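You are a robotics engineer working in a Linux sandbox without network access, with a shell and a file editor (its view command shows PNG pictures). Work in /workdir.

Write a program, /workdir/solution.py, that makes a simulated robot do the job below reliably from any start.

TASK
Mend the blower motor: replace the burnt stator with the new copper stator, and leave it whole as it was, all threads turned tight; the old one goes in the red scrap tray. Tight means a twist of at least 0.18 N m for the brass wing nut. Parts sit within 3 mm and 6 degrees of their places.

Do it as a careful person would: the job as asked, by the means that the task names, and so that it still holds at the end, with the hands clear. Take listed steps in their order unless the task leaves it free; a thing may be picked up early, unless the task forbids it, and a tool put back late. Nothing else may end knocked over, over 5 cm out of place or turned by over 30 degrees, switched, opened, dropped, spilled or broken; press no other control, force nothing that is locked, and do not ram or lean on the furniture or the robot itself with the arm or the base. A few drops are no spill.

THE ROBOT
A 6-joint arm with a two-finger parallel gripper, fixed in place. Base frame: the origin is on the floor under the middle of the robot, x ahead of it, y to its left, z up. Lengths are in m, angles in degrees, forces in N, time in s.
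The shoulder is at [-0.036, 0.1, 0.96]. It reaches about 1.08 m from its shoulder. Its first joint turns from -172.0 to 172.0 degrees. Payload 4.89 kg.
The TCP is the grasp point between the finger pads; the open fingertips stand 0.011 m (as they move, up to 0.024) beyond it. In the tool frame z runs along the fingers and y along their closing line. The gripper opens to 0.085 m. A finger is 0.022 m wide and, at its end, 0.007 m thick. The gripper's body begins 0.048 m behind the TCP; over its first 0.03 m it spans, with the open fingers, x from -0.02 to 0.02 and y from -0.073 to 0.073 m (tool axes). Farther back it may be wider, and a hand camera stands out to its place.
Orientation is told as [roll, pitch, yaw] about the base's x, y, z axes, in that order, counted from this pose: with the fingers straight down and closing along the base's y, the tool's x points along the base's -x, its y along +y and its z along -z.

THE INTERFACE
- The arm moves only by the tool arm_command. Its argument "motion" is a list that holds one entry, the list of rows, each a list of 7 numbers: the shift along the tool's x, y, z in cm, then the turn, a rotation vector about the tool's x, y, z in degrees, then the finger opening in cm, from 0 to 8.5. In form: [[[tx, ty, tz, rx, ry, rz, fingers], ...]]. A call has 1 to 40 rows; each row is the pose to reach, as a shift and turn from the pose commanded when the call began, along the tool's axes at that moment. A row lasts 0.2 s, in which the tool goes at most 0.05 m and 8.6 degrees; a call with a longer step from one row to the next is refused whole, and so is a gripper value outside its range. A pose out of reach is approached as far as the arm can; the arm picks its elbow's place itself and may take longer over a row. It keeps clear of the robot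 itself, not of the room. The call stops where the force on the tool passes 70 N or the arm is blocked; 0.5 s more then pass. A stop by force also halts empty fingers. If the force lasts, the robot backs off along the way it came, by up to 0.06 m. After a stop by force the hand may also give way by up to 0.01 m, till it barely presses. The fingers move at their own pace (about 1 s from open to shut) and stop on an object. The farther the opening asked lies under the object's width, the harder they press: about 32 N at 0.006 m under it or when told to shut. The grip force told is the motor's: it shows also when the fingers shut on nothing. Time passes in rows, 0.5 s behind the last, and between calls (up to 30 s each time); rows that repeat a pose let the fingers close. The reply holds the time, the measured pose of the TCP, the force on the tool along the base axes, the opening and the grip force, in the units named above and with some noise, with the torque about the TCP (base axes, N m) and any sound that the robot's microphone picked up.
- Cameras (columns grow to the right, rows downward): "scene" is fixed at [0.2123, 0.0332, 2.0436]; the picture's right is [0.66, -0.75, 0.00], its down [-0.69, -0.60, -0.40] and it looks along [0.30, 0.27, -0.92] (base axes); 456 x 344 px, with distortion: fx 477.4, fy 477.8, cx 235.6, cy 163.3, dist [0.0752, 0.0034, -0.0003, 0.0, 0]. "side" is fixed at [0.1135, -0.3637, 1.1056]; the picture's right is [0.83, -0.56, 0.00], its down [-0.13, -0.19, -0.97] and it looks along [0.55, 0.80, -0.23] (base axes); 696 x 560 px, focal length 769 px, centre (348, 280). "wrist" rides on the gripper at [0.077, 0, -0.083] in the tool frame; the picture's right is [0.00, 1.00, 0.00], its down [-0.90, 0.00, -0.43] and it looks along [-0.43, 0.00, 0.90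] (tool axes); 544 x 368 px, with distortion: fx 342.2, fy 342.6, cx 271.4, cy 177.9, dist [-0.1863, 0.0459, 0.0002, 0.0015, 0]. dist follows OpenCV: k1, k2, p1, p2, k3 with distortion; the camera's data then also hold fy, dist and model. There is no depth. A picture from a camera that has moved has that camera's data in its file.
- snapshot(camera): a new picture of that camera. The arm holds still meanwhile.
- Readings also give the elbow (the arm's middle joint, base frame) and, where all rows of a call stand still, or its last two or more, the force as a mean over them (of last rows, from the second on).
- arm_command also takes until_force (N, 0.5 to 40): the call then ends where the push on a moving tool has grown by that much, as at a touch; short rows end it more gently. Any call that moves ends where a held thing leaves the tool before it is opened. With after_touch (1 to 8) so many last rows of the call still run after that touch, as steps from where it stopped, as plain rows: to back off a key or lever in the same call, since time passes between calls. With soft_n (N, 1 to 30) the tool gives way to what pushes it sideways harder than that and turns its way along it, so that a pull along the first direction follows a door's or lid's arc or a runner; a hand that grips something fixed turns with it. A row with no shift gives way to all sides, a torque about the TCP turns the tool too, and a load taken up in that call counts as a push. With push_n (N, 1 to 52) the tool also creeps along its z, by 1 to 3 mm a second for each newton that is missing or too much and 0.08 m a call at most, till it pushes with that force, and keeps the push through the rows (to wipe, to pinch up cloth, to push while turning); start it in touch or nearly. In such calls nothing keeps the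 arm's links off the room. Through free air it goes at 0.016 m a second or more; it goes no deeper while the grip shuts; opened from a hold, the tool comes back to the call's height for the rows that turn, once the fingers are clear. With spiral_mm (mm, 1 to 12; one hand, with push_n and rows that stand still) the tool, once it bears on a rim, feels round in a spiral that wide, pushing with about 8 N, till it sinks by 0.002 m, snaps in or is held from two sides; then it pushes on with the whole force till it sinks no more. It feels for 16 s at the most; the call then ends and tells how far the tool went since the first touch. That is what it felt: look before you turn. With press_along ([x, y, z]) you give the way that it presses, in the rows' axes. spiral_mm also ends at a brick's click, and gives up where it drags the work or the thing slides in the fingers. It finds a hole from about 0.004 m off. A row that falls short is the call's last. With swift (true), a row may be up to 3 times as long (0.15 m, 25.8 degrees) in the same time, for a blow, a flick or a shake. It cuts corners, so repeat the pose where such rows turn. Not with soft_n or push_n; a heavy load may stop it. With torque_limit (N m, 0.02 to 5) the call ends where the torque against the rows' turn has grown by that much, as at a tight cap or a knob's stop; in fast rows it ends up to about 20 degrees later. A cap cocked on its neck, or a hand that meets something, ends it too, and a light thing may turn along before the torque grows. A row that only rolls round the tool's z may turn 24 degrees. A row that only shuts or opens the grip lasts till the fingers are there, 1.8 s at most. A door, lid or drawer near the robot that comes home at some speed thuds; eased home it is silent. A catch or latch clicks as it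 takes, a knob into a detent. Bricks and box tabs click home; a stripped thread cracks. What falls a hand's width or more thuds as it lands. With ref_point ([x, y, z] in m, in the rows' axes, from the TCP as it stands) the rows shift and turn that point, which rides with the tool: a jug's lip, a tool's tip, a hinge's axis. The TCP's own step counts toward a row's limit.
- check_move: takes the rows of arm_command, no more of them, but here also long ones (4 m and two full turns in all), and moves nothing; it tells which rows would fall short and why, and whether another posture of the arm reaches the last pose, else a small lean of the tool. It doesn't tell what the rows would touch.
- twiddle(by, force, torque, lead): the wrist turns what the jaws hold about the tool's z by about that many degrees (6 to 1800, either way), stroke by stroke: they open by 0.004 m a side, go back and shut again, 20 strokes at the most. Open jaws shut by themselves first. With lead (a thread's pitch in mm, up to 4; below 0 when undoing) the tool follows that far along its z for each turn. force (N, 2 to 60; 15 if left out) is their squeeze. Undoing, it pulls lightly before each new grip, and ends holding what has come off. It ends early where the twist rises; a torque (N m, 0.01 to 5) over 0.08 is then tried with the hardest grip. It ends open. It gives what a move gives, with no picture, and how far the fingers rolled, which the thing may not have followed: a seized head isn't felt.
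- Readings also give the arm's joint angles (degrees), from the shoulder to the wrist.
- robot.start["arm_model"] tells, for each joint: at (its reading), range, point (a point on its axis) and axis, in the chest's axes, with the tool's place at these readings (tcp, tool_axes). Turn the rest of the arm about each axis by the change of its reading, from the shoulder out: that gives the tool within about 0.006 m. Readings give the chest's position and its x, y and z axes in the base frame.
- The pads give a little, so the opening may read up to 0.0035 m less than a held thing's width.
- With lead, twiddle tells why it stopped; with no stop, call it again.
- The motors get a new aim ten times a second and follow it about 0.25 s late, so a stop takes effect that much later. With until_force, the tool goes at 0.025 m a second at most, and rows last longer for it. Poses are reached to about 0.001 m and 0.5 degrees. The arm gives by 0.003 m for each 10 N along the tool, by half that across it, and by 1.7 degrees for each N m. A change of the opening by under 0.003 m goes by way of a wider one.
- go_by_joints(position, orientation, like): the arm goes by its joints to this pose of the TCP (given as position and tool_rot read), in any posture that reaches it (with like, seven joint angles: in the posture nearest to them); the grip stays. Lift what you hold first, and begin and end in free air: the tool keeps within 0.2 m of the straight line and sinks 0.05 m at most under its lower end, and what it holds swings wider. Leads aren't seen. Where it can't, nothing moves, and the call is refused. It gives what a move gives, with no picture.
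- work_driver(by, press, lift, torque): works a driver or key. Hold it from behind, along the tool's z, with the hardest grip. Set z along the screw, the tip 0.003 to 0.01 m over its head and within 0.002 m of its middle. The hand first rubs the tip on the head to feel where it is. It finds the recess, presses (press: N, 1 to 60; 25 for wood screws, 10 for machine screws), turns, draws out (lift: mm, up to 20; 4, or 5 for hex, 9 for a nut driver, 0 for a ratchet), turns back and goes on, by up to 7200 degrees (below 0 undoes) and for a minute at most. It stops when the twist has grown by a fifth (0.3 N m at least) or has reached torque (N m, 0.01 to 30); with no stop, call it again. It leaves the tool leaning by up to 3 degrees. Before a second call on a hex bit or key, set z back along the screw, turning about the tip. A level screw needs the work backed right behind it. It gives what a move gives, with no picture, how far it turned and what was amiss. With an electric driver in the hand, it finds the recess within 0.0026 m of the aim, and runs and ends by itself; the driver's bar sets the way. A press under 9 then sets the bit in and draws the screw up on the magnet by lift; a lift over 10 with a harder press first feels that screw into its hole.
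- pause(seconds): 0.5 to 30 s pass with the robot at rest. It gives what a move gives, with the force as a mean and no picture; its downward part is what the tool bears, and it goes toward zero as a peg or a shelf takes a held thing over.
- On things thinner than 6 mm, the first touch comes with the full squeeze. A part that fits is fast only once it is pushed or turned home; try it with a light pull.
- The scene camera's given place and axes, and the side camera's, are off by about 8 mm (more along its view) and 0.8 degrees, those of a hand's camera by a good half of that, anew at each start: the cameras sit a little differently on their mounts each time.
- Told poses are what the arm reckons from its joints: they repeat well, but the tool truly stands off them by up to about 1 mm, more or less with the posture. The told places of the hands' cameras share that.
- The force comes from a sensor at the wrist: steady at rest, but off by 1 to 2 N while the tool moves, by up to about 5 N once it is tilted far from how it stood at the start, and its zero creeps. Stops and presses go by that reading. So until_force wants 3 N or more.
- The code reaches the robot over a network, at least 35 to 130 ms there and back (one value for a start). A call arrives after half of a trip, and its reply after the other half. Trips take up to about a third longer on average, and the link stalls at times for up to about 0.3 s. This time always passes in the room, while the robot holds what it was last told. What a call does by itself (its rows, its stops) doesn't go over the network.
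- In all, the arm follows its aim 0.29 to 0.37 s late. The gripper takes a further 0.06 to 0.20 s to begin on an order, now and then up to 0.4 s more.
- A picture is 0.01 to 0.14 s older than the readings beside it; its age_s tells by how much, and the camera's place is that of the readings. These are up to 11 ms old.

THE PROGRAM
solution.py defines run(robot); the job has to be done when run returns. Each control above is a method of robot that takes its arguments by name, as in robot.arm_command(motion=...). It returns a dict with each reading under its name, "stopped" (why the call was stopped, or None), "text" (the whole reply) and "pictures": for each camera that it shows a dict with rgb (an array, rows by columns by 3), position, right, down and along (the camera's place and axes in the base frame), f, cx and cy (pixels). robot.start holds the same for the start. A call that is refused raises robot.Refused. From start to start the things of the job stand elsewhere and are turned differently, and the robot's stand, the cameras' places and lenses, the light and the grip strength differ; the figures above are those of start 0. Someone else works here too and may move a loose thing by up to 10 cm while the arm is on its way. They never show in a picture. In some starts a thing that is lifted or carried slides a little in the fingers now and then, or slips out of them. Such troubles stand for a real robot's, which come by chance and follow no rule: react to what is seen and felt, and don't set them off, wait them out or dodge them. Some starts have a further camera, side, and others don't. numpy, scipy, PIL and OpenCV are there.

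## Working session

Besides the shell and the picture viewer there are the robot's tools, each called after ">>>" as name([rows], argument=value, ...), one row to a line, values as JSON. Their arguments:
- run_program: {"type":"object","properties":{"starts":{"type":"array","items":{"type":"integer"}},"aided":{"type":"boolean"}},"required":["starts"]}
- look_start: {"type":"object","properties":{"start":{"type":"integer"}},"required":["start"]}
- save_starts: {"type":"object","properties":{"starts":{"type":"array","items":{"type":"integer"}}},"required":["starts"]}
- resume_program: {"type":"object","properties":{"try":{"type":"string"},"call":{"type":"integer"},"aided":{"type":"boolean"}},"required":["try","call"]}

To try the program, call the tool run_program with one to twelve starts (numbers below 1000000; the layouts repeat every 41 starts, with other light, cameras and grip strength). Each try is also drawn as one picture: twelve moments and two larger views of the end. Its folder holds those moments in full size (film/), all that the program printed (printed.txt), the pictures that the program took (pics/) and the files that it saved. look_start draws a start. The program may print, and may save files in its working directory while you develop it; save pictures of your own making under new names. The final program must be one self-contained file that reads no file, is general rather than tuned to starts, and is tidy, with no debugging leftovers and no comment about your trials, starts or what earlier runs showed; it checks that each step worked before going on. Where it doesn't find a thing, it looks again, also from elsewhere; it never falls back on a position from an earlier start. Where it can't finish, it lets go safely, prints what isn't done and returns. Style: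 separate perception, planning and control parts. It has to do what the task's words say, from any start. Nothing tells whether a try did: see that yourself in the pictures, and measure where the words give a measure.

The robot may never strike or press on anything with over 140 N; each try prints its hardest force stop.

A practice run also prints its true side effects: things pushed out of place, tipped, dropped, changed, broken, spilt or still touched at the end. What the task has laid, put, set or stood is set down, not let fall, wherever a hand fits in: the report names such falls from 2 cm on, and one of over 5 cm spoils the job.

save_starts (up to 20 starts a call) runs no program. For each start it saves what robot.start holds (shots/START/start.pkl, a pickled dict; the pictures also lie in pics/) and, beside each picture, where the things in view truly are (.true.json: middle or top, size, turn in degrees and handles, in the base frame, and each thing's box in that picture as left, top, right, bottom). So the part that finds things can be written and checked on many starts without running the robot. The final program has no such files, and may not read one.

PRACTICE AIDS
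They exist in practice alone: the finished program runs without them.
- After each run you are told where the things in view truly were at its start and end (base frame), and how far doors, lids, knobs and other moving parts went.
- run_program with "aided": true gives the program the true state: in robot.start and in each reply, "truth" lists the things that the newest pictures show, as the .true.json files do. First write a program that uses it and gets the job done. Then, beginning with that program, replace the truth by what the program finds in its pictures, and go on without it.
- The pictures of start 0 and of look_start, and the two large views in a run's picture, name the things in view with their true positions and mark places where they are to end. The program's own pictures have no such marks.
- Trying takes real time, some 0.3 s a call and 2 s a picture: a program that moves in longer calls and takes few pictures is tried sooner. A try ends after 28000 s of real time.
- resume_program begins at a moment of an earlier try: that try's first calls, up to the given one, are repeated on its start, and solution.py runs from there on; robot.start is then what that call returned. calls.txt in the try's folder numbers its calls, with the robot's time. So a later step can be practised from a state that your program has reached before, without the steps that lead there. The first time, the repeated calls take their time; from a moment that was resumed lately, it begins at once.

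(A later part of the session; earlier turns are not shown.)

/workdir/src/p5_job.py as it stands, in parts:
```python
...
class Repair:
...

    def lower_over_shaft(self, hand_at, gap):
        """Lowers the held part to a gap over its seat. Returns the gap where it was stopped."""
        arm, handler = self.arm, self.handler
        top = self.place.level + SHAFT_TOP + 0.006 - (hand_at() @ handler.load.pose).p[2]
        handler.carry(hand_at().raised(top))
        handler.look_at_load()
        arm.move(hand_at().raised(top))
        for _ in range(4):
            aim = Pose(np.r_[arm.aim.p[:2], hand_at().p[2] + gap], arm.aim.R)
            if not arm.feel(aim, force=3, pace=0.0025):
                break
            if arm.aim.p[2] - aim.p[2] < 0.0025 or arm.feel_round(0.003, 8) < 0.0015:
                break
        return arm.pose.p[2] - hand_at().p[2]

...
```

View /workdir/runs/019_start0/film.png

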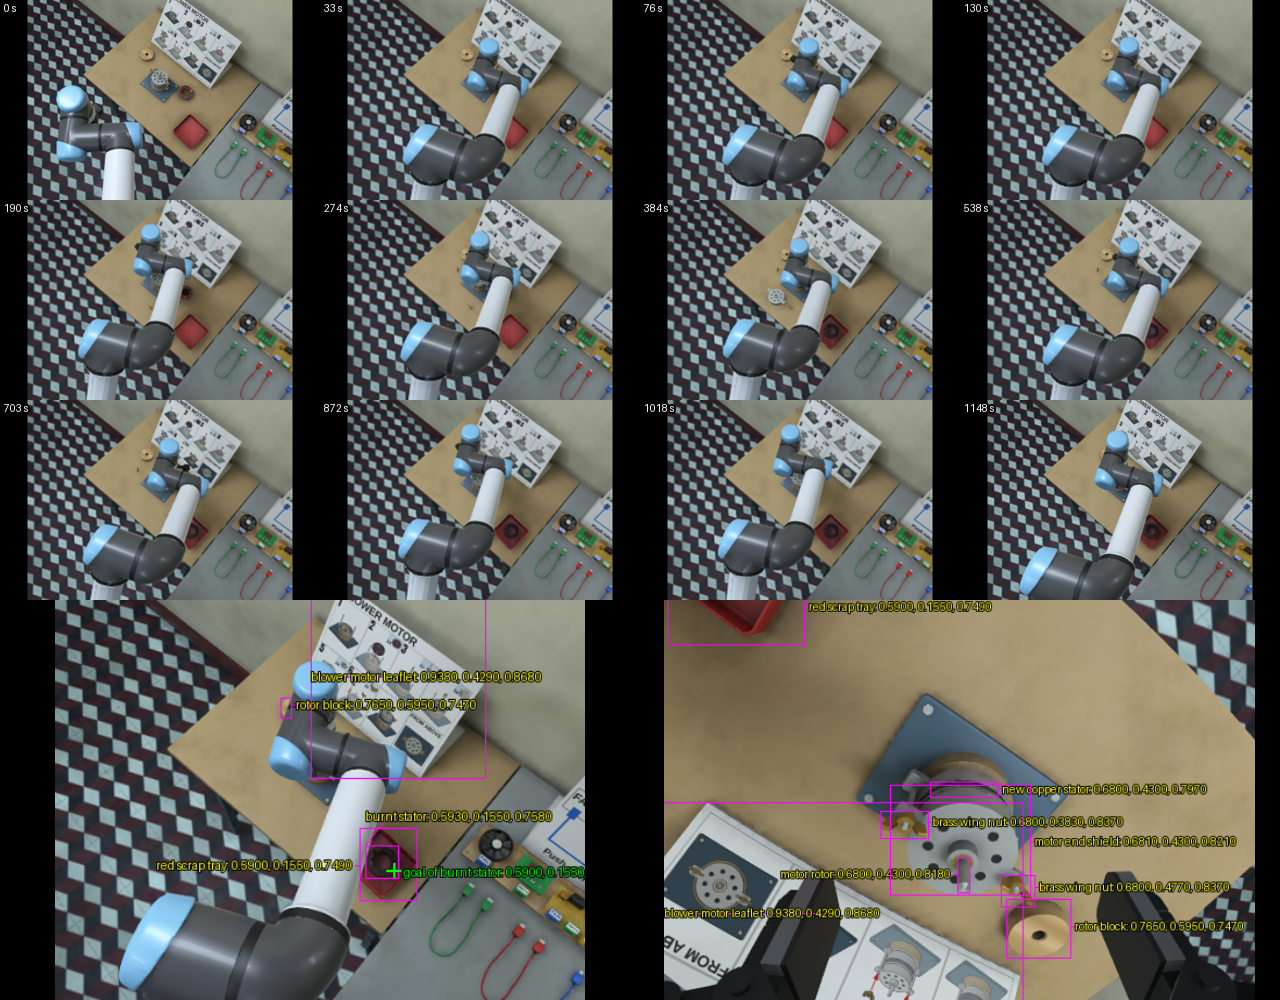

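```bash
cd /workdir && grep -v '^  ' runs/019_start0/log.txt | cut -c1-170 | awk '/^TWIST/{printf "%s ",$2; next}{print}'
```

```text
CAL 6 [-0.5166 -0.0248 -0.3058] -0.012243455360135158 0 [-0.0038 -0.0045  0.0023 -0.4144  0.3475  0.2384]
FIND tray ov 0.94 ed 0.41 err [ 1.5 -1.7 -0.3] tilt 0/0 dyaw 0.9;
FIND new stator ov 0.52 ed 0.71 err [-2.8 -0.7 -0.4] tilt 0/0 dyaw -6.0; ov 0.42 ed 0.45 err [-8.4  3.4  9.4] tilt 13/0 dyaw -5.9;
STEP take_nut_off right nut call 15
HUB -0.07
CAL 6 [-0.5213 -0.0283 -0.3735] -0.015617148738556352 0 [-0.0038 -0.0045  0.0023 -0.4165  0.3479  0.2412]
STUD [ 0.49 -0.2  11.69]
STEP take_nut_off left nut call 62
HUB 0.00
STUD [ 0.39 -0.14 11.69]
STEP take_shield_off end shield call 109
JUDGE end shield ov 0.68 ed 0.74 err [-0.6  0.3 -0.3] tilt 0/0 dyaw -0.1
LOAD end shield [-0.38  0.19  0.02] [-0.   0.   0.3]
STEP scrap old stator call 121
FIND tray ov 0.96 ed 0.44 err [ 1.4 -0.3 -0.4] tilt 0/0 dyaw -0.4;
FIND tray ov 0.96 ed 0.46 err [ 1.8 -0.4 -0.4] tilt 0/0 dyaw -0.5;
STEP fit_stator new stator call 136
FIND new stator ov 0.61 ed 0.53 err [-1.8 -0.6 -0.5] tilt 0/0 dyaw -6.0; ov 0.50 ed 0.35 err [-6.6  3.2  8.4] tilt 17/0 dyaw 9.0;
FIND new stator ov 0.68 ed 0.39 err [-1.1 -0.3 -0.5] tilt 0/0 dyaw -6.0; ov 0.51 ed 0.33 err [-6.   1.7  8.2] tilt 18/0 dyaw 9.0;
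JUDGE new stator ov 0.66 ed 0.40 err [-1.   0.4 -0.6] tilt 0/0 dyaw -6.0
JUDGE new stator ov 0.66 ed 0.38 err [-1.5  0.3 -0.6] tilt 0/0 dyaw -6.0
UPSET the part slipped out of the fingers
FIND new stator ov 0.63 ed 0.43 err [ 0.5 -1.  -4.4] tilt 0/9 dyaw -15.0; ov 0.62 ed 0.46 err [-0.5 -0.1  0.9] tilt 11/9 dyaw -14.8;
FIND new stator ov 0.69 ed 0.45 err [ 0.9 -0.5 -4.3] tilt 0/9 dyaw -15.0; ov 0.70 ed 0.52 err [ 0.2  1.  -1.9] tilt 11/9 dyaw -14.7;
JUDGE new stator ov 0.65 ed 0.34 err [ 0.9 -0.6 -4.3] tilt 0/9 dyaw -15.0
JUDGE new stator ov 0.62 ed 0.28 err [ 1.2 -0.3 -4.3] tilt 0/9 dyaw -15.0
JUDGE new stator ov 0.61 ed 0.28 err [ 1.2  0.4 -4.9] tilt 0/9 dyaw -14.2
LOAD new stator [-0.66  0.01 -0.07] [ 0.  0. -0.]
SPIRAL 21.6 0.0, -170.0] the tool went since the first touch: [-0.0015, -0.0002, 0.0] chest position: [0.0001, 0.0, 0.96] chest axes: [[1.0, 0.0002, -0.0001], [-0.0002, 1
STEP fit_shield end shield call 169
FIND end shield ov 0.88 ed 0.89 err [-0.7 -0.1 -0.9] tilt 0/0 dyaw -0.2; ov 0.77 ed 0.57 err [ 290.3 -101.    11. ] tilt 165/0 dyaw -15.0;
FIND end shield ov 0.88 ed 0.88 err [-0.9 -0.1 -1. ] tilt 0/0 dyaw -0.2; ov 0.78 ed 0.45 err [-5.7 -3.   1. ] tilt 166/0 dyaw 14.5;
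JUDGE end shield ov 0.85 ed 0.77 err [-1.1 -0.2 -1. ] tilt 0/0 dyaw -0.2
JUDGE end shield ov 0.79 ed 0.77 err [-1.  -0.1 -1. ] tilt 0/0 dyaw -0.2
JUDGE end shield ov 0.67 ed 0.68 err [-0.3 -0.3 -0.5] tilt 0/0 dyaw -0.3
LOAD end shield [-0.17  0.25  0.14] [-0.   0.1 -0. ]
SPIRAL 16.5  tool's z of: [180.0, -160.0] the tool went since the first touch: [0.0, 0.0002, -0.0164] chest position: [-0.0, 0.0, 0.96] chest axes: [[1.0, 0.0, 0.0], [0.0
SPIRAL 1.7 f: [180.0, -160.0] the tool went since the first touch: [-0.0009, 0.0009, -0.0017] chest position: [-0.0, 0.0, 0.96] chest axes: [[1.0, 0.0001, 0.0], [-0.0001,
SPIRAL 0.8 f: [180.0, -160.0] the tool went since the first touch: [0.0015, -0.0012, -0.0008] chest position: [-0.0, 0.0, 0.96] chest axes: [[1.0, -0.0001, 0.0], [0.0001,
STEP fit_nut right nut call 192
FIND left nut ov 0.83 ed 0.70 err [-0.3 -0.2  0.1] tilt 0/0 dyaw -0.7; ov 0.65 ed 0.42 err [ 2.  -0.7 -2.9] tilt 122/0 dyaw 4.3;
FIND left nut ov 0.90 ed 0.72 err [-0.3  0.2  0.1] tilt 0/0 dyaw -0.5; ov 0.69 ed 0.32 err [ 1.8 -0.  -3.3] tilt 122/0 dyaw 6.8;
JUDGE left nut ov 0.76 ed 0.78 err [-0.5  0.1  0.1] tilt 0/0 dyaw -0.3
JUDGE left nut ov 0.88 ed 0.79 err [-0.3 -0.   0.1] tilt 0/0 dyaw -0.1
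UPSET the part slipped out of the fingers
FIND left nut ov 0.83 ed 0.71 err [-0.7  0.   0.1] tilt 0/0 dyaw -1.2; ov 0.64 ed 0.44 err [ 2.  -1.  -2.7] tilt 121/0 dyaw -0.3;
FIND left nut ov 0.89 ed 0.69 err [-0.9  0.   0.1] tilt 0/0 dyaw -0.7; ov 0.69 ed 0.35 err [ 1.1 -0.5 -2.9] tilt 122/0 dyaw 5.9;
JUDGE left nut ov 0.76 ed 0.79 err [-0.9  0.5  0.1] tilt 0/0 dyaw -0.5
JUDGE left nut ov 0.87 ed 0.77 err [-0.9  0.   0.1] tilt 0/0 dyaw 0.0
HUB 4.80
0.003 -0.040 0.043 0.073 0.043 0.053 0.063 -0.013 -0.033 0.077 0.087 0.090 0.107 0.143 0.090 0.120 0.103 0.150 0.150 0.160 0.153 0.203 -0.010 -0.157 0.217 0.207 0.203 0.200 0.197 0.183 0.200 0.203 0.193 0.200 0.180 0.250 STEP fit_nut left nut call 409
FIND left nut ov 0.77 ed 0.76 err [-0.8  0.1  0.1] tilt 0/0 dyaw -1.9; ov 0.54 ed 0.40 err [ 1.4 -2.3 -2.6] tilt 120/0 dyaw -0.1;
FIND left nut ov 0.86 ed 0.61 err [-0.5 -0.1  0.1] tilt 0/0 dyaw -0.7; ov 0.57 ed 0.29 err [ 1.2 -3.3 -2.7] tilt 121/0 dyaw 0.2;
JUDGE left nut ov 0.89 ed 0.75 err [-0.4 -0.3  0.1] tilt 0/0 dyaw -0.5
JUDGE left nut ov 0.87 ed 0.79 err [-0.5 -0.3  0.1] tilt 0/0 dyaw -0.4
SPIRAL 5.7 tool's z of: [230.0, -110.0] the tool went since the first touch: [-0.0001, -0.0002, 0.0] chest position: [-0.0, 0.0, 0.96] chest axes: [[1.0, 0.0, 0.0], [0.0,
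HUB 4.68
0.025 0.000 0.020 0.027 0.040 0.020 0.040 -0.005 -0.023 0.037 0.043 0.037 0.023 0.023 0.003 -0.010 -0.013 -0.010 0.040 0.037 0.050 0.015 -0.027 0.073 0.023 0.077 0.030 0.057 0.007 -0.007 0.030 0.020 0.073 0.003 0.030 -0.007 0.027 0.057 0.067 0.060 0.043 0.077 0.083 0.090 0.087 0.060 -0.010 -0.053 0.090 0.070 0.073 0.117 0.090 0.097 0.120 0.117 0.107 0.110 0.117 0.393 
```

```bash
cd /workdir && grep -v '^  ' runs/019_start5/log.txt | cut -c1-170 | awk '/^TWIST/{printf "%s ",$2; next}{print}' | grep -v 'File\|\^\^'
```

```text
CAL 6 [1.0316 0.5087 1.0281] -0.074993649586645 0 [ 0.0013  0.0007  0.0059 -0.2243 -0.1745 -0.0965]
FIND tray ov 0.92 ed 0.31 err [ 2.3 -2.1  1. ] tilt 0/0 dyaw 2.0;
FIND new stator ov 0.56 ed 0.73 err [-0.2  3.   0.9] tilt 0/0 dyaw -4.0; ov 0.47 ed 0.55 err [ 3.3  7.5 10.6] tilt 12/0 dyaw -18.9;
STEP take_nut_off right nut call 15
HUB -0.63
CAL 6 [1.0261 0.5301 0.396 ] -0.06265286849588847 0 [ 0.0013  0.0004  0.0064 -0.2451 -0.1728 -0.1054]
STUD [-0.43 -0.51 11.73]
STEP take_nut_off left nut call 68
HUB 0.02
STUD [-0.42 -0.31 11.88]
STEP take_shield_off end shield call 121
JUDGE end shield ov 0.66 ed 0.77 err [1.1 0.2 0.4] tilt 0/0 dyaw -0.2
LOAD end shield [-0.27  0.09 -0.09] [ 0.  -0.   0.2]
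STEP scrap old stator call 133
FIND tray ov 0.95 ed 0.29 err [ 3.  -2.8  0.4] tilt 0/0 dyaw 2.9;
FIND tray ov 0.96 ed 0.30 err [ 1.9 -1.5  0.4] tilt 0/0 dyaw 2.2;
STEP fit_stator new stator call 148
FIND new stator ov 0.60 ed 0.48 err [0.3 2.4 0.3] tilt 0/0 dyaw -4.0; ov 0.51 ed 0.34 err [ 1.4 -6.8 20. ] tilt 69/0 dyaw 11.0;
FIND new stator ov 0.65 ed 0.39 err [0.6 2.  0.2] tilt 0/0 dyaw -4.0; ov 0.52 ed 0.33 err [ 0.2 -4.8 19. ] tilt 68/0 dyaw 11.0;
JUDGE new stator ov 0.69 ed 0.33 err [0.1 1.7 0.2] tilt 0/0 dyaw -4.0
JUDGE new stator ov 0.65 ed 0.34 err [-0.4  1.2  0.2] tilt 0/0 dyaw -4.0
JUDGE new stator ov 0.64 ed 0.41 err [1.3 0.5 0.5] tilt 0/0 dyaw -4.2
LOAD new stator [-0.34 -0.02  0.07] [-0.   0.1 -0. ]
STEP fit_shield end shield call 166
FIND end shield ov 0.89 ed 0.90 err [ 0.6  0.1 -0.2] tilt 0/0 dyaw -0.7; ov 0.88 ed 0.50 err [-183.2 -252.6    2.9] tilt 162/0 dyaw 13.5;
FIND end shield ov 0.89 ed 0.90 err [ 0.6 -0.  -0.2] tilt 0/0 dyaw -0.6; ov 0.78 ed 0.48 err [-0.4  6.   2. ] tilt 166/0 dyaw 13.4;
JUDGE end shield ov 0.87 ed 0.76 err [ 0.6  0.2 -0.2] tilt 0/0 dyaw -0.6
JUDGE end shield ov 0.84 ed 0.76 err [ 0.3  0.3 -0.2] tilt 0/0 dyaw -0.7
JUDGE end shield ov 0.65 ed 0.70 err [ 1.  -0.1 -0.5] tilt 0/0 dyaw -0.3
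LOAD end shield [-1.05  0.27 -0.11] [0.  0.  0.2]
STEP fit_nut right nut call 184
FIND left nut ov 0.84 ed 0.70 err [1.3 0.5 0.9] tilt 0/0 dyaw -1.3; ov 0.74 ed 0.48 err [ 1.5 -1.2 -1.9] tilt 123/0 dyaw 7.6;
FIND left nut ov 0.89 ed 0.68 err [1.2 0.5 0.9] tilt 0/0 dyaw -0.9; ov 0.89 ed 0.67 err [1.2 0.5 0.9] tilt 0/0 dyaw -0.9;
JUDGE left nut ov 0.80 ed 0.73 err [1.  0.4 0.9] tilt 0/0 dyaw -0.1
JUDGE left nut ov 0.88 ed 0.73 err [1.  0.4 0.9] tilt 0/0 dyaw -0.3
HUB 5.31
0.010 -0.003 0.043 0.033 0.027 0.043 0.027 0.000 -0.020 0.050 0.063 0.053 0.093 0.093 0.073 0.005 0.027 0.107 0.113 0.133 0.137 0.100 0.130 0.163 0.187 0.170 0.173 0.173 0.183 0.187 -0.005 -0.093 0.193 0.173 0.227 0.203 0.200 0.223 0.257 STEP fit_nut left nut call 403
FIND left nut ov 0.84 ed 0.68 err [0.9 0.3 0.9] tilt 0/0 dyaw 0.5; ov 0.84 ed 0.33 err [-59.8 -76.3 -93.1] tilt 0/0 dyaw -64.5;
FIND left nut ov 0.91 ed 0.72 err [1.  0.4 0.9] tilt 0/0 dyaw 0.1; ov 0.87 ed 0.46 err [ 1.7 -1.1 -2.2] tilt 125/0 dyaw -0.0;
JUDGE left nut ov 0.85 ed 0.74 err [0.9 0.5 0.9] tilt 0/0 dyaw -0.3
JUDGE left nut ov 0.85 ed 0.75 err [0.8 0.3 0.9] tilt 0/0 dyaw -0.4
SPIRAL 5.4 [230.0, -110.0] the tool went since the first touch: [-0.0012, -0.0001, -0.0053] chest position: [-0.0002, -0.0001, 0.9602] chest axes: [[1.0, 0.0, 0.0], [0.0,
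HUB 6.22
-0.023 -0.053 0.047 0.047 0.027 0.010 0.047 -0.018 -0.063 0.030 0.053 0.037 0.053 0.020 -0.035 -0.047 0.047 0.050 0.033 0.070 0.047 0.040 0.007 -0.030 0.047 0.037 0.047 0.017 0.083 -0.010 -0.040 0.073 0.053 0.050 0.030 0.047 -0.020 -0.053 0.063 0.067 0.040 0.040 0.073 0.040 -0.022 -0.047 0.070 0.013 0.047 0.040 0.020 -0.003 -0.037 0.067 0.050 0.033 0.037 0.067 -0.037 -0.040 0.057 0.043 0.053 0.053 0.060 0.070 0.053 0.053 0.083 0.030 -0.020 -0.027 0.057 0.053 0.027 0.037 0.033 -0.005 0.027 0.023 0.000 0.030 0.043 0.010 0.005 0.003 0.020 0.027 0.070 0.037 -0.003 -0.005 -0.023 0.023 0.037 0.027 0.023 0.023 -0.010 -0.003 0.037 0.037 0.043 -0.000 0.020 Traceback (most recent call last):
<run_path>.Stuck: a nut does not get tight
```

```bash
cd /workdir && awk '/STEP fit_stator/,/STEP fit_nut right/' runs/019_start0/log.txt | grep -v 'snap\|FIND\|JUDGE\|look_at.go' | cut -c1-260 | sed 's/lower_over_shaft/los/; s/the push on the tool/push/' | tail -32; echo; awk '/STEP fit_stator/,/STEP fit_nut right/' runs/019_start5/log.txt | grep -v 'snap\|FIND\|JUDGE\|look_at.go' | cut -c1-220 | sed 's/lower_over_shaft/los/' | grep 'los\|let_go\|LOAD'
```

```text
  161 t357 fetch.lift.feel 11 until=20 0.7225 0.3252 0.8194 | 0.1 -0.1 -15.0 F -0.6 0.4 -4.8 Tz 0.0 w 0.0736 29.2  
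  162 t360 carry.go.move 11  0.6785 0.4301 0.913 | -0.3 -0.1 29.8 F 0.5 -1.5 -4.6 Tz -0.02 w 0.0736 29.1  
LOAD new stator [-0.66  0.01 -0.07] [ 0.  0. -0.]
  164 t361 fit_stator.los.move 2  0.6785 0.43 0.9131 | -0.3 -0.1 29.8 F 0.5 -1.2 -4.7 Tz -0.03 w 0.0736 28.7  
  165 t368 fit_stator.los.feel 39 until=3 0.6789 0.4302 0.8421 | -0.3 -0.1 29.8 F 0.3 -0.5 -4.4 Tz -0.01 w 0.0736 29.5 stopped in row 33: the force on the tool changed by as much as was asked; the commanded po 
  166 t384 fit_stator.los.feel_round 3 push_=8 spira=3 0.6777 0.4294 0.8205 | -0.2 -0.1 29.8 F 1.13 -0.42 1.96 Tz 0.01 w 0.0728 27.0 stopped in row 3: it sank and bears again, or is held from two sides; the commanded pose i 
SPIRAL 21.6 0.0, -170.0] the tool went since the first touch: [-0.0015, -0.0002, 0.0] chest position: [0.0001, 0.0, 0.96] chest axes: [[1.0, 0.0002, -0.0001], [-0.0002, 1.0, 0.0], [0.0001, 0.0, 1.0]] stopped in row 3: it sank and bears again, or is held from t
  167 t385 fit_stator.los.feel 2 until=3 0.6778 0.429 0.8219 | -0.1 -0.1 29.8 F 0.4 -0.5 -4.8 Tz 0.0 w 0.0728 26.4  
  168 t386 fit_stator.let_go.open 1  0.6778 0.429 0.822 | -0.1 -0.1 29.8 F -0.06 -0.03 -0.95 Tz 0.0 w 0.0852 0.0  
  169 t388 fit_stator.let_go.move 4  0.6778 0.4289 0.8412 | -0.1 -0.2 29.8 F -0.2 -0.2 -0.9 Tz -0.02 w 0.0852 0.1  
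STEP fit_shield end shield call 169
  174 t397 pick.go.move 5  0.5492 0.4716 0.8003 | 0.3 -0.2 29.7 F -0.2 -1.1 -0.3 Tz 0.0 w 0.0452 0.1  
  176 t398 fetch.pick.move 1  0.5491 0.4715 0.8004 | 0.3 -0.2 29.7 F -0.1 -1.0 -0.2 Tz 0.0 w 0.0452 0.1  
  177 t400 fetch.pick.feel 5 until=4 0.5484 0.4712 0.7882 | 0.3 -0.2 29.7 F -0.4 0.0 0.9 Tz 0.01 w 0.0452 0.1  
  179 t401 fetch.pick.move 2  0.5484 0.4712 0.7883 | 0.3 -0.2 29.7 F -0.1 -0.4 0.9 Tz 0.01 w 0.0452 0.1  
  180 t403 take.grip.open 1  0.5484 0.4712 0.7883 | 0.3 -0.2 29.7 F -0.15 -0.42 1.03 Tz 0.0 w 0.0216 32.0  
  181 t406 fetch.lift.feel 11 until=20 0.549 0.4709 0.8338 | 0.3 -0.2 29.7 F 0.4 -0.5 -1.1 Tz -0.03 w 0.0216 31.5  
  182 t409 carry.go.move 10  0.6796 0.4292 0.9274 | 0.3 -0.2 29.7 F -0.2 -0.1 -0.9 Tz 0.0 w 0.0216 31.4  
LOAD end shield [-0.17  0.25  0.14] [-0.   0.1 -0. ]
  184 t410 fit_shield.los.move 2  0.6795 0.4292 0.9282 | 0.3 -0.2 29.7 F -0.4 -0.7 -0.8 Tz -0.01 w 0.0216 31.0  
  185 t415 fit_shield.los.feel 32 until=3 0.6798 0.4297 0.8741 | 0.4 -0.2 29.7 F -0.1 -0.8 -0.1 Tz 0.01 w 0.0216 30.8 stopped in row 25: the force on the tool changed by as much as was asked; the commanded po 
  186 t424 fit_shield.los.feel_round 3 push_=8 spira=3 0.6795 0.4295 0.8576 | -0.4 -0.1 33.6 F 0.03 -0.84 5.7 Tz -0.01 w 0.0216 31.2 stopped in row 3: it sank and bears again, or is held from two sides; the commanded pose i 
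SPIRAL 16.5  tool's z of: [180.0, -160.0] the tool went since the first touch: [0.0, 0.0002, -0.0164] chest position: [-0.0, 0.0, 0.96] chest axes: [[1.0, 0.0, 0.0], [0.0, 1.0, 0.0], [0.0, 0.0, 1.0]] stopped in row 3: it sank and bears again, or is held from t
  187 t425 fit_shield.los.feel 4 until=3 0.6795 0.4294 0.8576 | -0.4 -0.1 33.6 F -0.4 -0.5 0.5 Tz 0.0 w 0.0216 31.1 stopped in row 3: the force on the tool changed by as much as was asked; the commanded pos 
  188 t435 fit_shield.los.feel_round 3 push_=8 spira=3 0.6786 0.4306 0.8559 | -0.9 -0.4 33.7 F -0.01 -0.34 6.51 Tz -0.06 w 0.0216 30.9 stopped in row 3: it sank and bears again, or is held from two sides; the commanded pose i 
SPIRAL 1.7 f: [180.0, -160.0] the tool went since the first touch: [-0.0009, 0.0009, -0.0017] chest position: [-0.0, 0.0, 0.96] chest axes: [[1.0, 0.0001, 0.0], [-0.0001, 1.0, 0.0], [0.0, 0.0, 1.0]] stopped in row 3: it sank and bears again, or is held from tw
  189 t436 fit_shield.los.feel 3 until=3 0.6786 0.4306 0.8559 | -0.9 -0.5 33.8 F 0.7 -0.5 0.0 Tz -0.01 w 0.0216 31.5 stopped in row 3: the force on the tool changed by as much as was asked; the commanded pos 
  190 t443 fit_shield.los.feel_round 3 push_=8 spira=3 0.6802 0.4293 0.8551 | -0.4 -0.1 34.8 F 0.4 -1.37 6.82 Tz 0.04 w 0.0216 30.7 stopped in row 3: it sank and bears again, or is held from two sides; the commanded pose i 
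SPIRAL 0.8 f: [180.0, -160.0] the tool went since the first touch: [0.0015, -0.0012, -0.0008] chest position: [-0.0, 0.0, 0.96] chest axes: [[1.0, -0.0001, 0.0], [0.0001, 1.0, 0.0], [0.0, 0.0, 1.0]] stopped in row 3: it sank and bears again, or is held from tw
  191 t444 fit_shield.let_go.open 1  0.6801 0.4293 0.8551 | -0.4 -0.1 34.8 F 0.15 -0.47 0.64 Tz 0.02 w 0.0449 0.1  
  192 t445 fit_shield.let_go.move 2  0.6802 0.4292 0.8603 | -0.4 -0.1 34.8 F 0.6 -0.7 -0.9 Tz -0.04 w 0.0452 0.1  
STEP fit_nut right nut call 192

LOAD new stator [-0.34 -0.02  0.07] [-0.   0.1 -0. ]
  163 t380 fit_stator.los.move 2  0.3814 -0.7293 0.9144 | -0.1 0.2 -120.2 F 0.5 0.3 -4.7 Tz 0.03 w 0.073 32.2  
  164 t388 fit_stator.los.feel 39 until=3 0.3812 -0.7293 0.8229 | -0.1 0.2 -120.2 F 0.3 -0.1 -4.3 Tz 0.03 w 0.073 32.0  
  165 t390 fit_stator.let_go.open 1  0.3812 -0.729 0.8225 | 0.0 -0.3 -120.2 F 0.22 -0.12 -1.36 Tz 0.02 w 0.0851 0.0  
  166 t391 fit_stator.let_go.move 4  0.3813 -0.7291 0.8424 | 0.0 -0.3 -120.2 F 0.0 0.4 -0.3 Tz 0.0 w 0.0851 0.0  
LOAD end shield [-1.05  0.27 -0.11] [0.  0.  0.2]
  181 t414 fit_shield.los.move 2  0.3807 -0.729 0.9282 | -0.1 -0.1 -75.1 F 0.3 0.3 -1.3 Tz 0.02 w 0.0217 36.5  
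  182 t422 fit_shield.los.feel 32 until=3 0.3807 -0.7285 0.855 | -0.1 -0.1 -74.7 F 0.3 -0.1 0.0 Tz 0.0 w 0.0217 36.7 stopped in row 32: the force on the tool changed by as much as was asked; the commanded po
  183 t423 fit_shield.let_go.open 1  0.3807 -0.7285 0.8549 | -0.1 -0.1 -74.7 F 0.08 0.19 0.13 Tz 0.01 w 0.0452 0.0  
  184 t424 fit_shield.let_go.move 2  0.3805 -0.7286 0.8609 | -0.1 -0.1 -74.7 F 0.3 0.3 -0.2 Tz 0.01 w 0.0452 0.1  
```

```bash
cd /workdir && awk '/STEP fit_nut right/,/STEP fit_nut left/' runs/019_start5/log.txt | grep -v 'snap\|FIND\|JUDGE\|look_at.go\|tighten.twist\|pick\|wind_back' | cut -c1-175 | sed 's/fit_nut.//; s/do_up.//' | head -70
```

```text
STEP right nut call 184
  195 t439 take.grip.open 1  0.3297 -0.6048 0.7697 | 0.1 -0.1 -0.1 F 0.34 -0.11 0.39 Tz -0.01 w 0.003 33.8  
  196 t442 fetch.lift.feel 11 until=20 0.3298 -0.6045 0.8158 | 0.1 -0.1 -0.1 F 0.2 0.4 -0.3 Tz 0.0 w 0.003 33.8  
  197 t445 carry.go.move 9  0.3332 -0.7298 0.8889 | -0.1 -0.1 -19.4 F 0.4 0.3 0.0 Tz 0.01 w 0.003 33.2  
  198 t446 _p.move 2  0.3335 -0.7297 0.8787 | 0.0 -0.1 -19.4 F 0.2 0.2 -0.1 Tz 0.0 w 0.003 33.5  
  199 t449 _p.feel 13 until=3 0.3337 -0.73 0.8688 | -0.1 -0.1 -19.4 F 0.1 0.1 0.0 Tz 0.01 w 0.003 33.9 stopped in row 13: the force on the tool changed by as much as w
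  200 t451 _p.open 1  0.3337 -0.73 0.8688 | -0.1 -0.1 -19.4 F 0.12 0.26 0.07 Tz 0.01 w 0.0099 0.0  
  201 t452 _p.move 2  0.3337 -0.7298 0.8698 | -0.1 -0.1 -19.4 F 0.2 0.5 0.3 Tz 0.0 w 0.0099 0.0  
  202 t454 find_hub.feel 6 until=3 0.3335 -0.7301 0.8679 | -0.1 -0.1 -19.4 F 0.3 0.2 0.6 Tz -0.01 w 0.0091 0.1 stopped in row 6: the force on the tool changed by as mu
  203 t455 find_hub.force 2  0.3335 -0.7301 0.8678 | -0.1 -0.1 -19.4 F 0.42 0.17 0.89 Tz -0.02 w 0.0087 0.0  
  204 t456 find_hub.move 2  0.3335 -0.7302 0.8686 | -0.1 -0.1 -19.4 F 0.2 0.4 0.0 Tz -0.02 w 0.0087 0.0  
HUB 5.31
  206 t460 stroke_down 9 torqu=0.2 0.3336 -0.7301 0.8682 | -0.1 -0.1 160.3 F 0.3 -0.4 2.6 Tz 0.03 w 0.003 33.6  
  208 t467 stroke_down 9 torqu=0.2 0.3337 -0.7299 0.8672 | -0.1 0.1 160.7 F 0.5 0.3 0.0 Tz 0.03 w 0.003 33.4  
  209 t469 is_held_down.force 2  0.3337 -0.7299 0.8672 | -0.1 0.1 160.8 F 0.46 0.21 0.04 Tz 0.02 w 0.003 33.5  
  210 t470 is_held_down.move 2  0.3337 -0.7299 0.8672 | -0.1 0.1 160.8 F 0.5 -0.1 -5.1 Tz 0.03 w 0.003 33.4  
  211 t471 is_held_down.force 2  0.3337 -0.7299 0.8672 | -0.2 0.1 160.8 F 0.15 0.15 -5.59 Tz 0.03 w 0.003 34.0  
  212 t472 is_held_down.move 2  0.3337 -0.7299 0.8672 | -0.1 0.1 160.8 F -0.1 0.7 0.0 Tz 0.02 w 0.003 33.8  
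  214 t479 stroke_down 9 torqu=0.2 0.3338 -0.7299 0.867 | -0.1 0.0 160.8 F 0.4 0.2 -0.3 Tz 0.02 w 0.003 33.4  
  216 t487 stroke_down 9 torqu=0.2 0.3334 -0.73 0.8669 | -0.1 0.0 160.6 F 0.3 -0.3 0.1 Tz 0.01 w 0.003 33.1  
  218 t494 stroke_down 9 torqu=0.2 0.3335 -0.7299 0.8659 | -0.1 0.1 160.5 F 0.5 0.4 0.0 Tz 0.02 w 0.003 33.7  
  220 t501 stroke_down 9 torqu=0.2 0.3337 -0.7299 0.8657 | 0.0 0.0 160.8 F 0.1 -0.1 0.3 Tz 0.03 w 0.003 32.8  
  222 t509 stroke_down 9 torqu=0.2 0.3335 -0.73 0.8649 | -0.2 0.1 160.7 F 0.7 -0.5 0.1 Tz 0.03 w 0.003 33.0  
  224 t516 stroke_down 9 torqu=0.2 0.3337 -0.73 0.8648 | -0.1 0.1 160.8 F -0.4 0.2 0.1 Tz 0.02 w 0.003 33.7  
  226 t523 stroke_down 9 torqu=0.2 0.3336 -0.73 0.8644 | 0.0 -0.1 160.7 F 0.5 -0.3 0.1 Tz 0.02 w 0.003 33.3  
  228 t536 stroke_down 21 torqu=0.13 0.3335 -0.7299 0.8643 | 0.0 0.1 160.8 F 0.4 0.2 1.9 Tz 0.04 w 0.003 33.5  
  230 t549 stroke_down 21 torqu=0.13 0.3339 -0.73 0.8643 | 0.1 -0.2 160.6 F 0.2 0.1 3.4 Tz 0.05 w 0.003 33.6  
  232 t554 stroke_down 21 torqu=0.13 0.3338 -0.7302 0.8644 | 0.1 -0.1 -20.4 F 0.2 0.3 1.3 Tz -0.01 w 0.003 34.0 stopped in row 2: the torque grew by the amount a
  233 t556 tighten.open 1  0.3338 -0.73 0.8634 | 0.1 -0.1 -20.4 F 0.34 -0.16 0.14 Tz 0.01 w 0.0099 0.0  
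TWIST 0.010
  238 t561 tighten.open 1  0.3338 -0.73 0.8634 | 0.1 -0.1 -20.4 F 0.18 -0.12 -0.06 Tz -0.02 w 0.0042 37.7  
TWIST -0.003
  242 t565 tighten 2  0.3338 -0.73 0.8643 | 0.0 -0.1 -25.0 F 0.3 -0.1 1.9 Tz 0.07 w 0.003 33.7  
TWIST 0.043
  246 t569 tighten 2  0.3338 -0.73 0.8644 | 0.0 -0.1 -30.1 F 0.5 0.0 3.2 Tz 0.05 w 0.003 33.9  
TWIST 0.033
  250 t573 tighten 2  0.3338 -0.7301 0.8644 | 0.0 -0.1 -35.4 F 0.4 -0.2 2.2 Tz 0.03 w 0.003 33.2  
TWIST 0.027
  254 t577 tighten 2  0.3338 -0.7301 0.8644 | 0.0 -0.1 -40.1 F 0.4 -0.3 2.8 Tz 0.06 w 0.003 33.6  
TWIST 0.043
  258 t581 tighten 2  0.3337 -0.7301 0.8644 | 0.0 -0.1 -45.3 F 0.3 -0.4 2.6 Tz 0.05 w 0.003 33.7  
TWIST 0.027
  263 t592 stroke_down 21 torqu=0.13 0.3333 -0.7297 0.8645 | 0.1 -0.2 134.6 F 0.0 0.2 4.9 Tz 0.04 w 0.003 34.0  
  265 t602 stroke_down 21 torqu=0.13 0.3337 -0.7299 0.8645 | 0.1 -0.1 -136.8 F -0.1 0.1 0.4 Tz -0.08 w 0.003 33.2 stopped in row 11: the torque grew by the amoun
  266 t603 tighten.open 1  0.3337 -0.7299 0.8645 | 0.1 -0.1 -136.8 F 0.24 0.08 -0.33 Tz 0.0 w 0.0099 0.0  
TWIST 0.000
  271 t608 tighten.open 1  0.3337 -0.7299 0.8645 | 0.1 -0.1 -136.8 F 0.28 0.22 -0.18 Tz -0.01 w 0.003 33.7  
TWIST -0.020
  275 t612 tighten 2  0.3337 -0.7299 0.8645 | 0.1 -0.1 -141.3 F 0.0 0.5 2.0 Tz 0.11 w 0.003 33.7  
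TWIST 0.050
  279 t616 tighten 2  0.3337 -0.7299 0.8645 | 0.2 -0.1 -146.2 F 0.3 0.6 2.4 Tz 0.12 w 0.003 33.5  
TWIST 0.063
  283 t620 tighten 2  0.3337 -0.7299 0.8645 | 0.2 -0.1 -151.4 F 0.1 0.1 2.7 Tz 0.12 w 0.003 33.3  
TWIST 0.053
  287 t624 tighten 2  0.3337 -0.7299 0.8645 | 0.2 0.0 -156.1 F 0.1 0.1 2.5 Tz 0.15 w 0.003 33.9  
TWIST 0.093
  291 t628 tighten 2  0.3336 -0.7299 0.8645 | 0.2 0.0 -161.2 F 0.4 0.1 2.7 Tz 0.15 w 0.003 33.7  
TWIST 0.093
  295 t632 tighten 2  0.3336 -0.7299 0.8645 | 0.2 0.1 -166.4 F 0.1 0.3 3.0 Tz 0.15 w 0.003 33.9  
TWIST 0.073
  300 t641 stroke_down 21 torqu=0.13 0.3335 -0.7299 0.8643 | -0.2 -0.3 12.1 F 0.6 0.7 1.9 Tz -0.08 w 0.003 34.4 stopped in row 2: the torque grew by the amount a
  301 t643 tighten.open 1  0.3336 -0.73 0.8633 | -0.2 -0.3 12.1 F 0.14 0.2 0.33 Tz 0.0 w 0.0099 0.1  
TWIST 0.005
  306 t648 tighten.open 1  0.3335 -0.7299 0.8633 | -0.4 -0.3 12.1 F 0.17 0.3 0.22 Tz -0.01 w 0.0042 37.5  
TWIST 0.027
  310 t652 tighten 2  0.3335 -0.7298 0.8643 | -0.1 0.1 7.7 F 0.5 1.0 3.1 Tz 0.14 w 0.003 33.9  
TWIST 0.107
  314 t656 tighten 2  0.3335 -0.7298 0.8643 | -0.2 0.2 2.7 F -0.4 1.4 3.6 Tz 0.19 w 0.003 33.6  
TWIST 0.113
  318 t660 tighten 2  0.3335 -0.7299 0.8644 | 0.1 0.2 -2.5 F 0.5 0.9 4.6 Tz 0.18 w 0.003 34.0  
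```

```bash
cd /workdir && grep -n 'hub\|back\|twist' runs/017_start5/log.txt | cut -c1-150 | head -50; awk 'NR>=95 && NR<=135' runs/017_start5/log.txt | cut -c1-170
```

```text
21:hub -0.0004284831308223238
69:back 0 None [([0.427, -0.73, 0.837], 180.0), ([0.333, -0.73, 0.842], 0.0)]
72:back 1 None [([0.427, -0.73, 0.837], 180.0), ([0.333, -0.73, 0.841], 180.0)]
75:back 2 None [([0.427, -0.73, 0.837], 180.0), ([0.333, -0.73, 0.841], 0.0)]
78:back 3 None [([0.427, -0.73, 0.837], 180.0), ([0.333, -0.73, 0.841], -180.0)]
81:back 4 None [([0.427, -0.73, 0.837], 180.0), ([0.333, -0.73, 0.84], 0.0)]
84:back 5 None [([0.427, -0.73, 0.837], 180.0), ([0.333, -0.73, 0.84], -180.0)]
87:back 6 None [([0.427, -0.73, 0.837], 180.0), ([0.333, -0.73, 0.839], 0.0)]
90:back 7 None [([0.427, -0.73, 0.837], 180.0), ([0.333, -0.73, 0.839], 180.0)]
93:back 8 None [([0.427, -0.73, 0.837], 180.0), ([0.333, -0.73, 0.839], 0.0)]
96:back 9 None [([0.427, -0.73, 0.837], 180.0), ([0.333, -0.73, 0.838], -180.0)]
99:back 10 stopped in row 3: the torque grew by the amount asked; the commanded pose is now the measured one [([0.427, -0.73, 0.837], 180.0), ([0.333,
116:twist -7.8 -0.04666666666666667 [([0.427, -0.73, 0.837], 180.0), ([0.333, -0.73, 0.838], 172.0)]
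121:twist -10.8 0.036666666666666674 [([0.427, -0.73, 0.837], 180.0), ([0.333, -0.73, 0.838], 169.0)]
126:twist -13.8 0.056666666666666664 [([0.427, -0.73, 0.837], 180.0), ([0.333, -0.73, 0.838], 166.0)]
131:twist -16.8 0.043333333333333335 [([0.427, -0.73, 0.837], 180.0), ([0.333, -0.73, 0.838], 163.0)]
136:twist -19.8 0.05000000000000001 [([0.427, -0.73, 0.837], 180.0), ([0.333, -0.73, 0.838], 160.0)]
141:twist -22.8 0.03 [([0.427, -0.73, 0.837], 180.0), ([0.333, -0.73, 0.838], 158.0)]
146:twist -25.8 0.05000000000000001 [([0.427, -0.73, 0.837], 180.0), ([0.333, -0.73, 0.838], 154.0)]
151:twist -28.8 0.036666666666666674 [([0.427, -0.73, 0.837], 180.0), ([0.333, -0.73, 0.838], 151.0)]
156:twist -31.8 0.03666666666666667 [([0.427, -0.73, 0.837], 180.0), ([0.333, -0.73, 0.838], 148.0)]
161:twist -34.8 0.043333333333333335 [([0.427, -0.73, 0.837], 180.0), ([0.333, -0.73, 0.838], 145.0)]
166:twist -37.8 0.04666666666666667 [([0.427, -0.73, 0.837], 180.0), ([0.333, -0.73, 0.838], 142.0)]
171:twist -40.8 0.09000000000000001 [([0.427, -0.73, 0.837], 180.0), ([0.333, -0.73, 0.838], 140.0)]
177:open twist 0.01
186:hub -0.0003372045264584591
234:back 0 None [([0.427, -0.73, 0.842], 0.0), ([0.333, -0.73, 0.838], 136.0)]
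237:back 1 None [([0.427, -0.73, 0.841], -180.0), ([0.333, -0.73, 0.838], 136.0)]
240:back 2 None [([0.427, -0.73, 0.841], 0.0), ([0.333, -0.73, 0.838], 136.0)]
243:back 3 None [([0.427, -0.73, 0.841], -180.0), ([0.333, -0.73, 0.838], 136.0)]
246:back 4 None [([0.427, -0.73, 0.84], 0.0), ([0.333, -0.73, 0.838], 136.0)]
249:back 5 None [([0.427, -0.73, 0.84], -180.0), ([0.333, -0.73, 0.838], 136.0)]
252:back 6 None [([0.427, -0.73, 0.839], 0.0), ([0.333, -0.73, 0.838], 136.0)]
255:back 7 None [([0.427, -0.73, 0.839], -180.0), ([0.333, -0.73, 0.838], 136.0)]
258:back 8 None [([0.427, -0.73, 0.839], 0.0), ([0.333, -0.73, 0.838], 136.0)]
261:back 9 None [([0.427, -0.73, 0.838], -180.0), ([0.333, -0.73, 0.838], 136.0)]
264:back 10 stopped in row 29: the torque grew by the amount asked; the commanded pose is now the measured one [([0.427, -0.73, 0.838], 43.0), ([0.333
281:twist -137.3 -0.01 [([0.427, -0.73, 0.838], 43.0), ([0.333, -0.73, 0.838], 136.0)]
286:twist -140.3 0.02 [([0.427, -0.73, 0.838], 40.0), ([0.333, -0.73, 0.838], 136.0)]
291:twist -143.3 0.023333333333333334 [([0.427, -0.73, 0.838], 37.0), ([0.333, -0.73, 0.838], 136.0)]
296:twist -146.3 0.016666666666666666 [([0.427, -0.73, 0.838], 34.0), ([0.333, -0.73, 0.838], 136.0)]
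301:twist -149.3 0.01 [([0.427, -0.73, 0.838], 31.0), ([0.333, -0.73, 0.838], 136.0)]
306:twist -152.3 0.006666666666666667 [([0.427, -0.73, 0.838], 28.0), ([0.333, -0.73, 0.838], 136.0)]
311:twist -155.3 0.030000000000000002 [([0.427, -0.73, 0.838], 25.0), ([0.333, -0.73, 0.838], 136.0)]
316:twist -158.3 0.0 [([0.427, -0.73, 0.838], 22.0), ([0.333, -0.73, 0.838], 136.0)]
321:twist -161.3 0.01 [([0.427, -0.73, 0.838], 19.0), ([0.333, -0.73, 0.838], 136.0)]
326:twist -164.3 0.016666666666666666 [([0.427, -0.73, 0.838], 16.0), ([0.333, -0.73, 0.838], 136.0)]
331:twist -167.3 0.023333333333333334 [([0.427, -0.73, 0.838], 13.0), ([0.333, -0.73, 0.838], 136.0)]
336:twist -170.3 0.03333333333333333 [([0.427, -0.73, 0.838], 10.0), ([0.333, -0.73, 0.838], 136.0)]
342:open twist -0.01
  71 t208 37 {'torque_limit': 0.08} [0.3332, -0.73, 0.8649] [0.2, -0.1, -179.9] F [-0.4, -2.9, -0.2] Tz 0.04 w 0.003 33.4  
back 9 None [([0.427, -0.73, 0.837], 180.0), ([0.333, -0.73, 0.838], -180.0)]
  72 t213 11  [0.3336, -0.73, 0.8645] [0.0, -0.1, 0.2] F [0.35, -0.82, -0.05] Tz 0.02 w 0.003 33.4  
  73 t214 37 {'torque_limit': 0.08} [0.3336, -0.73, 0.8645] [-0.3, -0.1, -7.8] F [0.3, 0.2, 0.1] Tz -0.06 w 0.003 33.4 stopped in row 3: the torque grew by the amount ask
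back 10 stopped in row 3: the torque grew by the amount asked; the commanded pose is now the measured one [([0.427, -0.73, 0.837], 180.0), ([0.333, -0.73, 0.838], 172.0)]
time_s: 214.1
position: [0.3336, -0.73, 0.8645]
tool_rot: [-0.3, -0.1, -7.8]
wrist_force: [0.3, 0.2, 0.1]
torque: [-0.01, 0.07, -0.06]
width: 0.003
finger_force: 33.4
joint angles: [-79.3, 45.8, 0.0, 66.8, 112.9, 90.0, -71.6]
elbow: [0.1229, -0.2981, 1.2561]
joints allow a turn about the tool's z of: [240.0, -100.0]
chest position: [-0.0002, -0.0001, 0.9602]
chest axes: [[1.0, 0.0, 0.0], [0.0, 1.0, 0.0], [0.0, 0.0, 1.0]]
stopped in row 3: the torque grew by the amount asked; the commanded pose is now the measured one
  74 t215 1  [0.3336, -0.73, 0.8645] [-0.3, -0.1, -7.8] F [0.02, 0.23, -0.18] Tz -0.06 w 0.003 34.0  
  75 t216 1  [0.3336, -0.73, 0.8645] [-0.3, -0.1, -7.7] F [0.07, 0.23, -0.17] Tz -0.04 w 0.003 34.0  
  76 t217 1  [0.3336, -0.73, 0.8645] [-0.3, -0.1, -7.7] F [0.05, 0.22, -0.14] Tz -0.04 w 0.003 34.2  
twist -7.8 -0.04666666666666667 [([0.427, -0.73, 0.837], 180.0), ([0.333, -0.73, 0.838], 172.0)]
  77 t218 2  [0.3335, -0.73, 0.8645] [-0.2, -0.1, -10.7] F [-0.3, -2.7, 0.0] Tz 0.05 w 0.003 33.8  
  78 t219 1  [0.3335, -0.73, 0.8645] [-0.2, -0.1, -10.7] F [-0.41, -2.7, -0.2] Tz 0.04 w 0.003 33.7  
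  79 t220 1  [0.3335, -0.73, 0.8645] [-0.1, -0.1, -10.8] F [-0.35, -2.73, -0.26] Tz 0.03 w 0.003 33.6  
  80 t221 1  [0.3335, -0.73, 0.8645] [-0.1, -0.1, -10.8] F [-0.25, -2.77, -0.24] Tz 0.04 w 0.003 33.5  
twist -10.8 0.036666666666666674 [([0.427, -0.73, 0.837], 180.0), ([0.333, -0.73, 0.838], 169.0)]
  81 t222 2  [0.3336, -0.73, 0.8645] [-0.3, 0.0, -13.6] F [-0.2, -2.2, -0.4] Tz 0.07 w 0.003 34.0  
  82 t223 1  [0.3336, -0.73, 0.8645] [-0.3, 0.0, -13.6] F [-0.13, -2.3, -0.31] Tz 0.05 w 0.003 33.9  
  83 t224 1  [0.3336, -0.73, 0.8645] [-0.3, 0.0, -13.6] F [-0.15, -2.36, -0.27] Tz 0.06 w 0.003 33.3  
  84 t225 1  [0.3336, -0.73, 0.8645] [-0.3, 0.0, -13.6] F [-0.07, -2.37, -0.27] Tz 0.06 w 0.003 33.1  
twist -13.8 0.056666666666666664 [([0.427, -0.73, 0.837], 180.0), ([0.333, -0.73, 0.838], 166.0)]
  85 t226 2  [0.3336, -0.7301, 0.8645] [-0.1, 0.0, -16.6] F [-0.3, -2.3, -0.4] Tz 0.03 w 0.003 33.6  
  86 t227 1  [0.3336, -0.7301, 0.8645] [-0.2, 0.0, -16.6] F [-0.55, -2.29, -0.26] Tz 0.05 w 0.003 33.6  
  87 t228 1  [0.3336, -0.7301, 0.8645] [-0.2, 0.0, -16.6] F [-0.53, -2.27, -0.3] Tz 0.04 w 0.003 33.3  
  88 t229 1  [0.3336, -0.73, 0.8645] [-0.2, 0.0, -16.6] F [-0.59, -2.27, -0.24] Tz 0.04 w 0.003 33.8  
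twist -16.8 0.043333333333333335 [([0.427, -0.73, 0.837], 180.0), ([0.333, -0.73, 0.838], 163.0)]
  89 t230 2  [0.3336, -0.7301, 0.8645] [-0.1, 0.0, -19.6] F [-0.5, -2.7, 0.0] Tz 0.07 w 0.003 33.7  
  90 t231 1  [0.3336, -0.7301, 0.8645] [0.0, 0.0, -19.6] F [-0.38, -2.58, -0.11] Tz 0.05 w 0.003 33.9  
  91 t232 1  [0.3336, -0.7301, 0.8645] [0.0, 0.0, -19.6] F [-0.41, -2.63, -0.16] Tz 0.05 w 0.003 33.3  
  92 t233 1  [0.3336, -0.7301, 0.8646] [0.0, 0.0, -19.6] F [-0.48, -2.56, -0.12] Tz 0.05 w 0.003 33.6  
```

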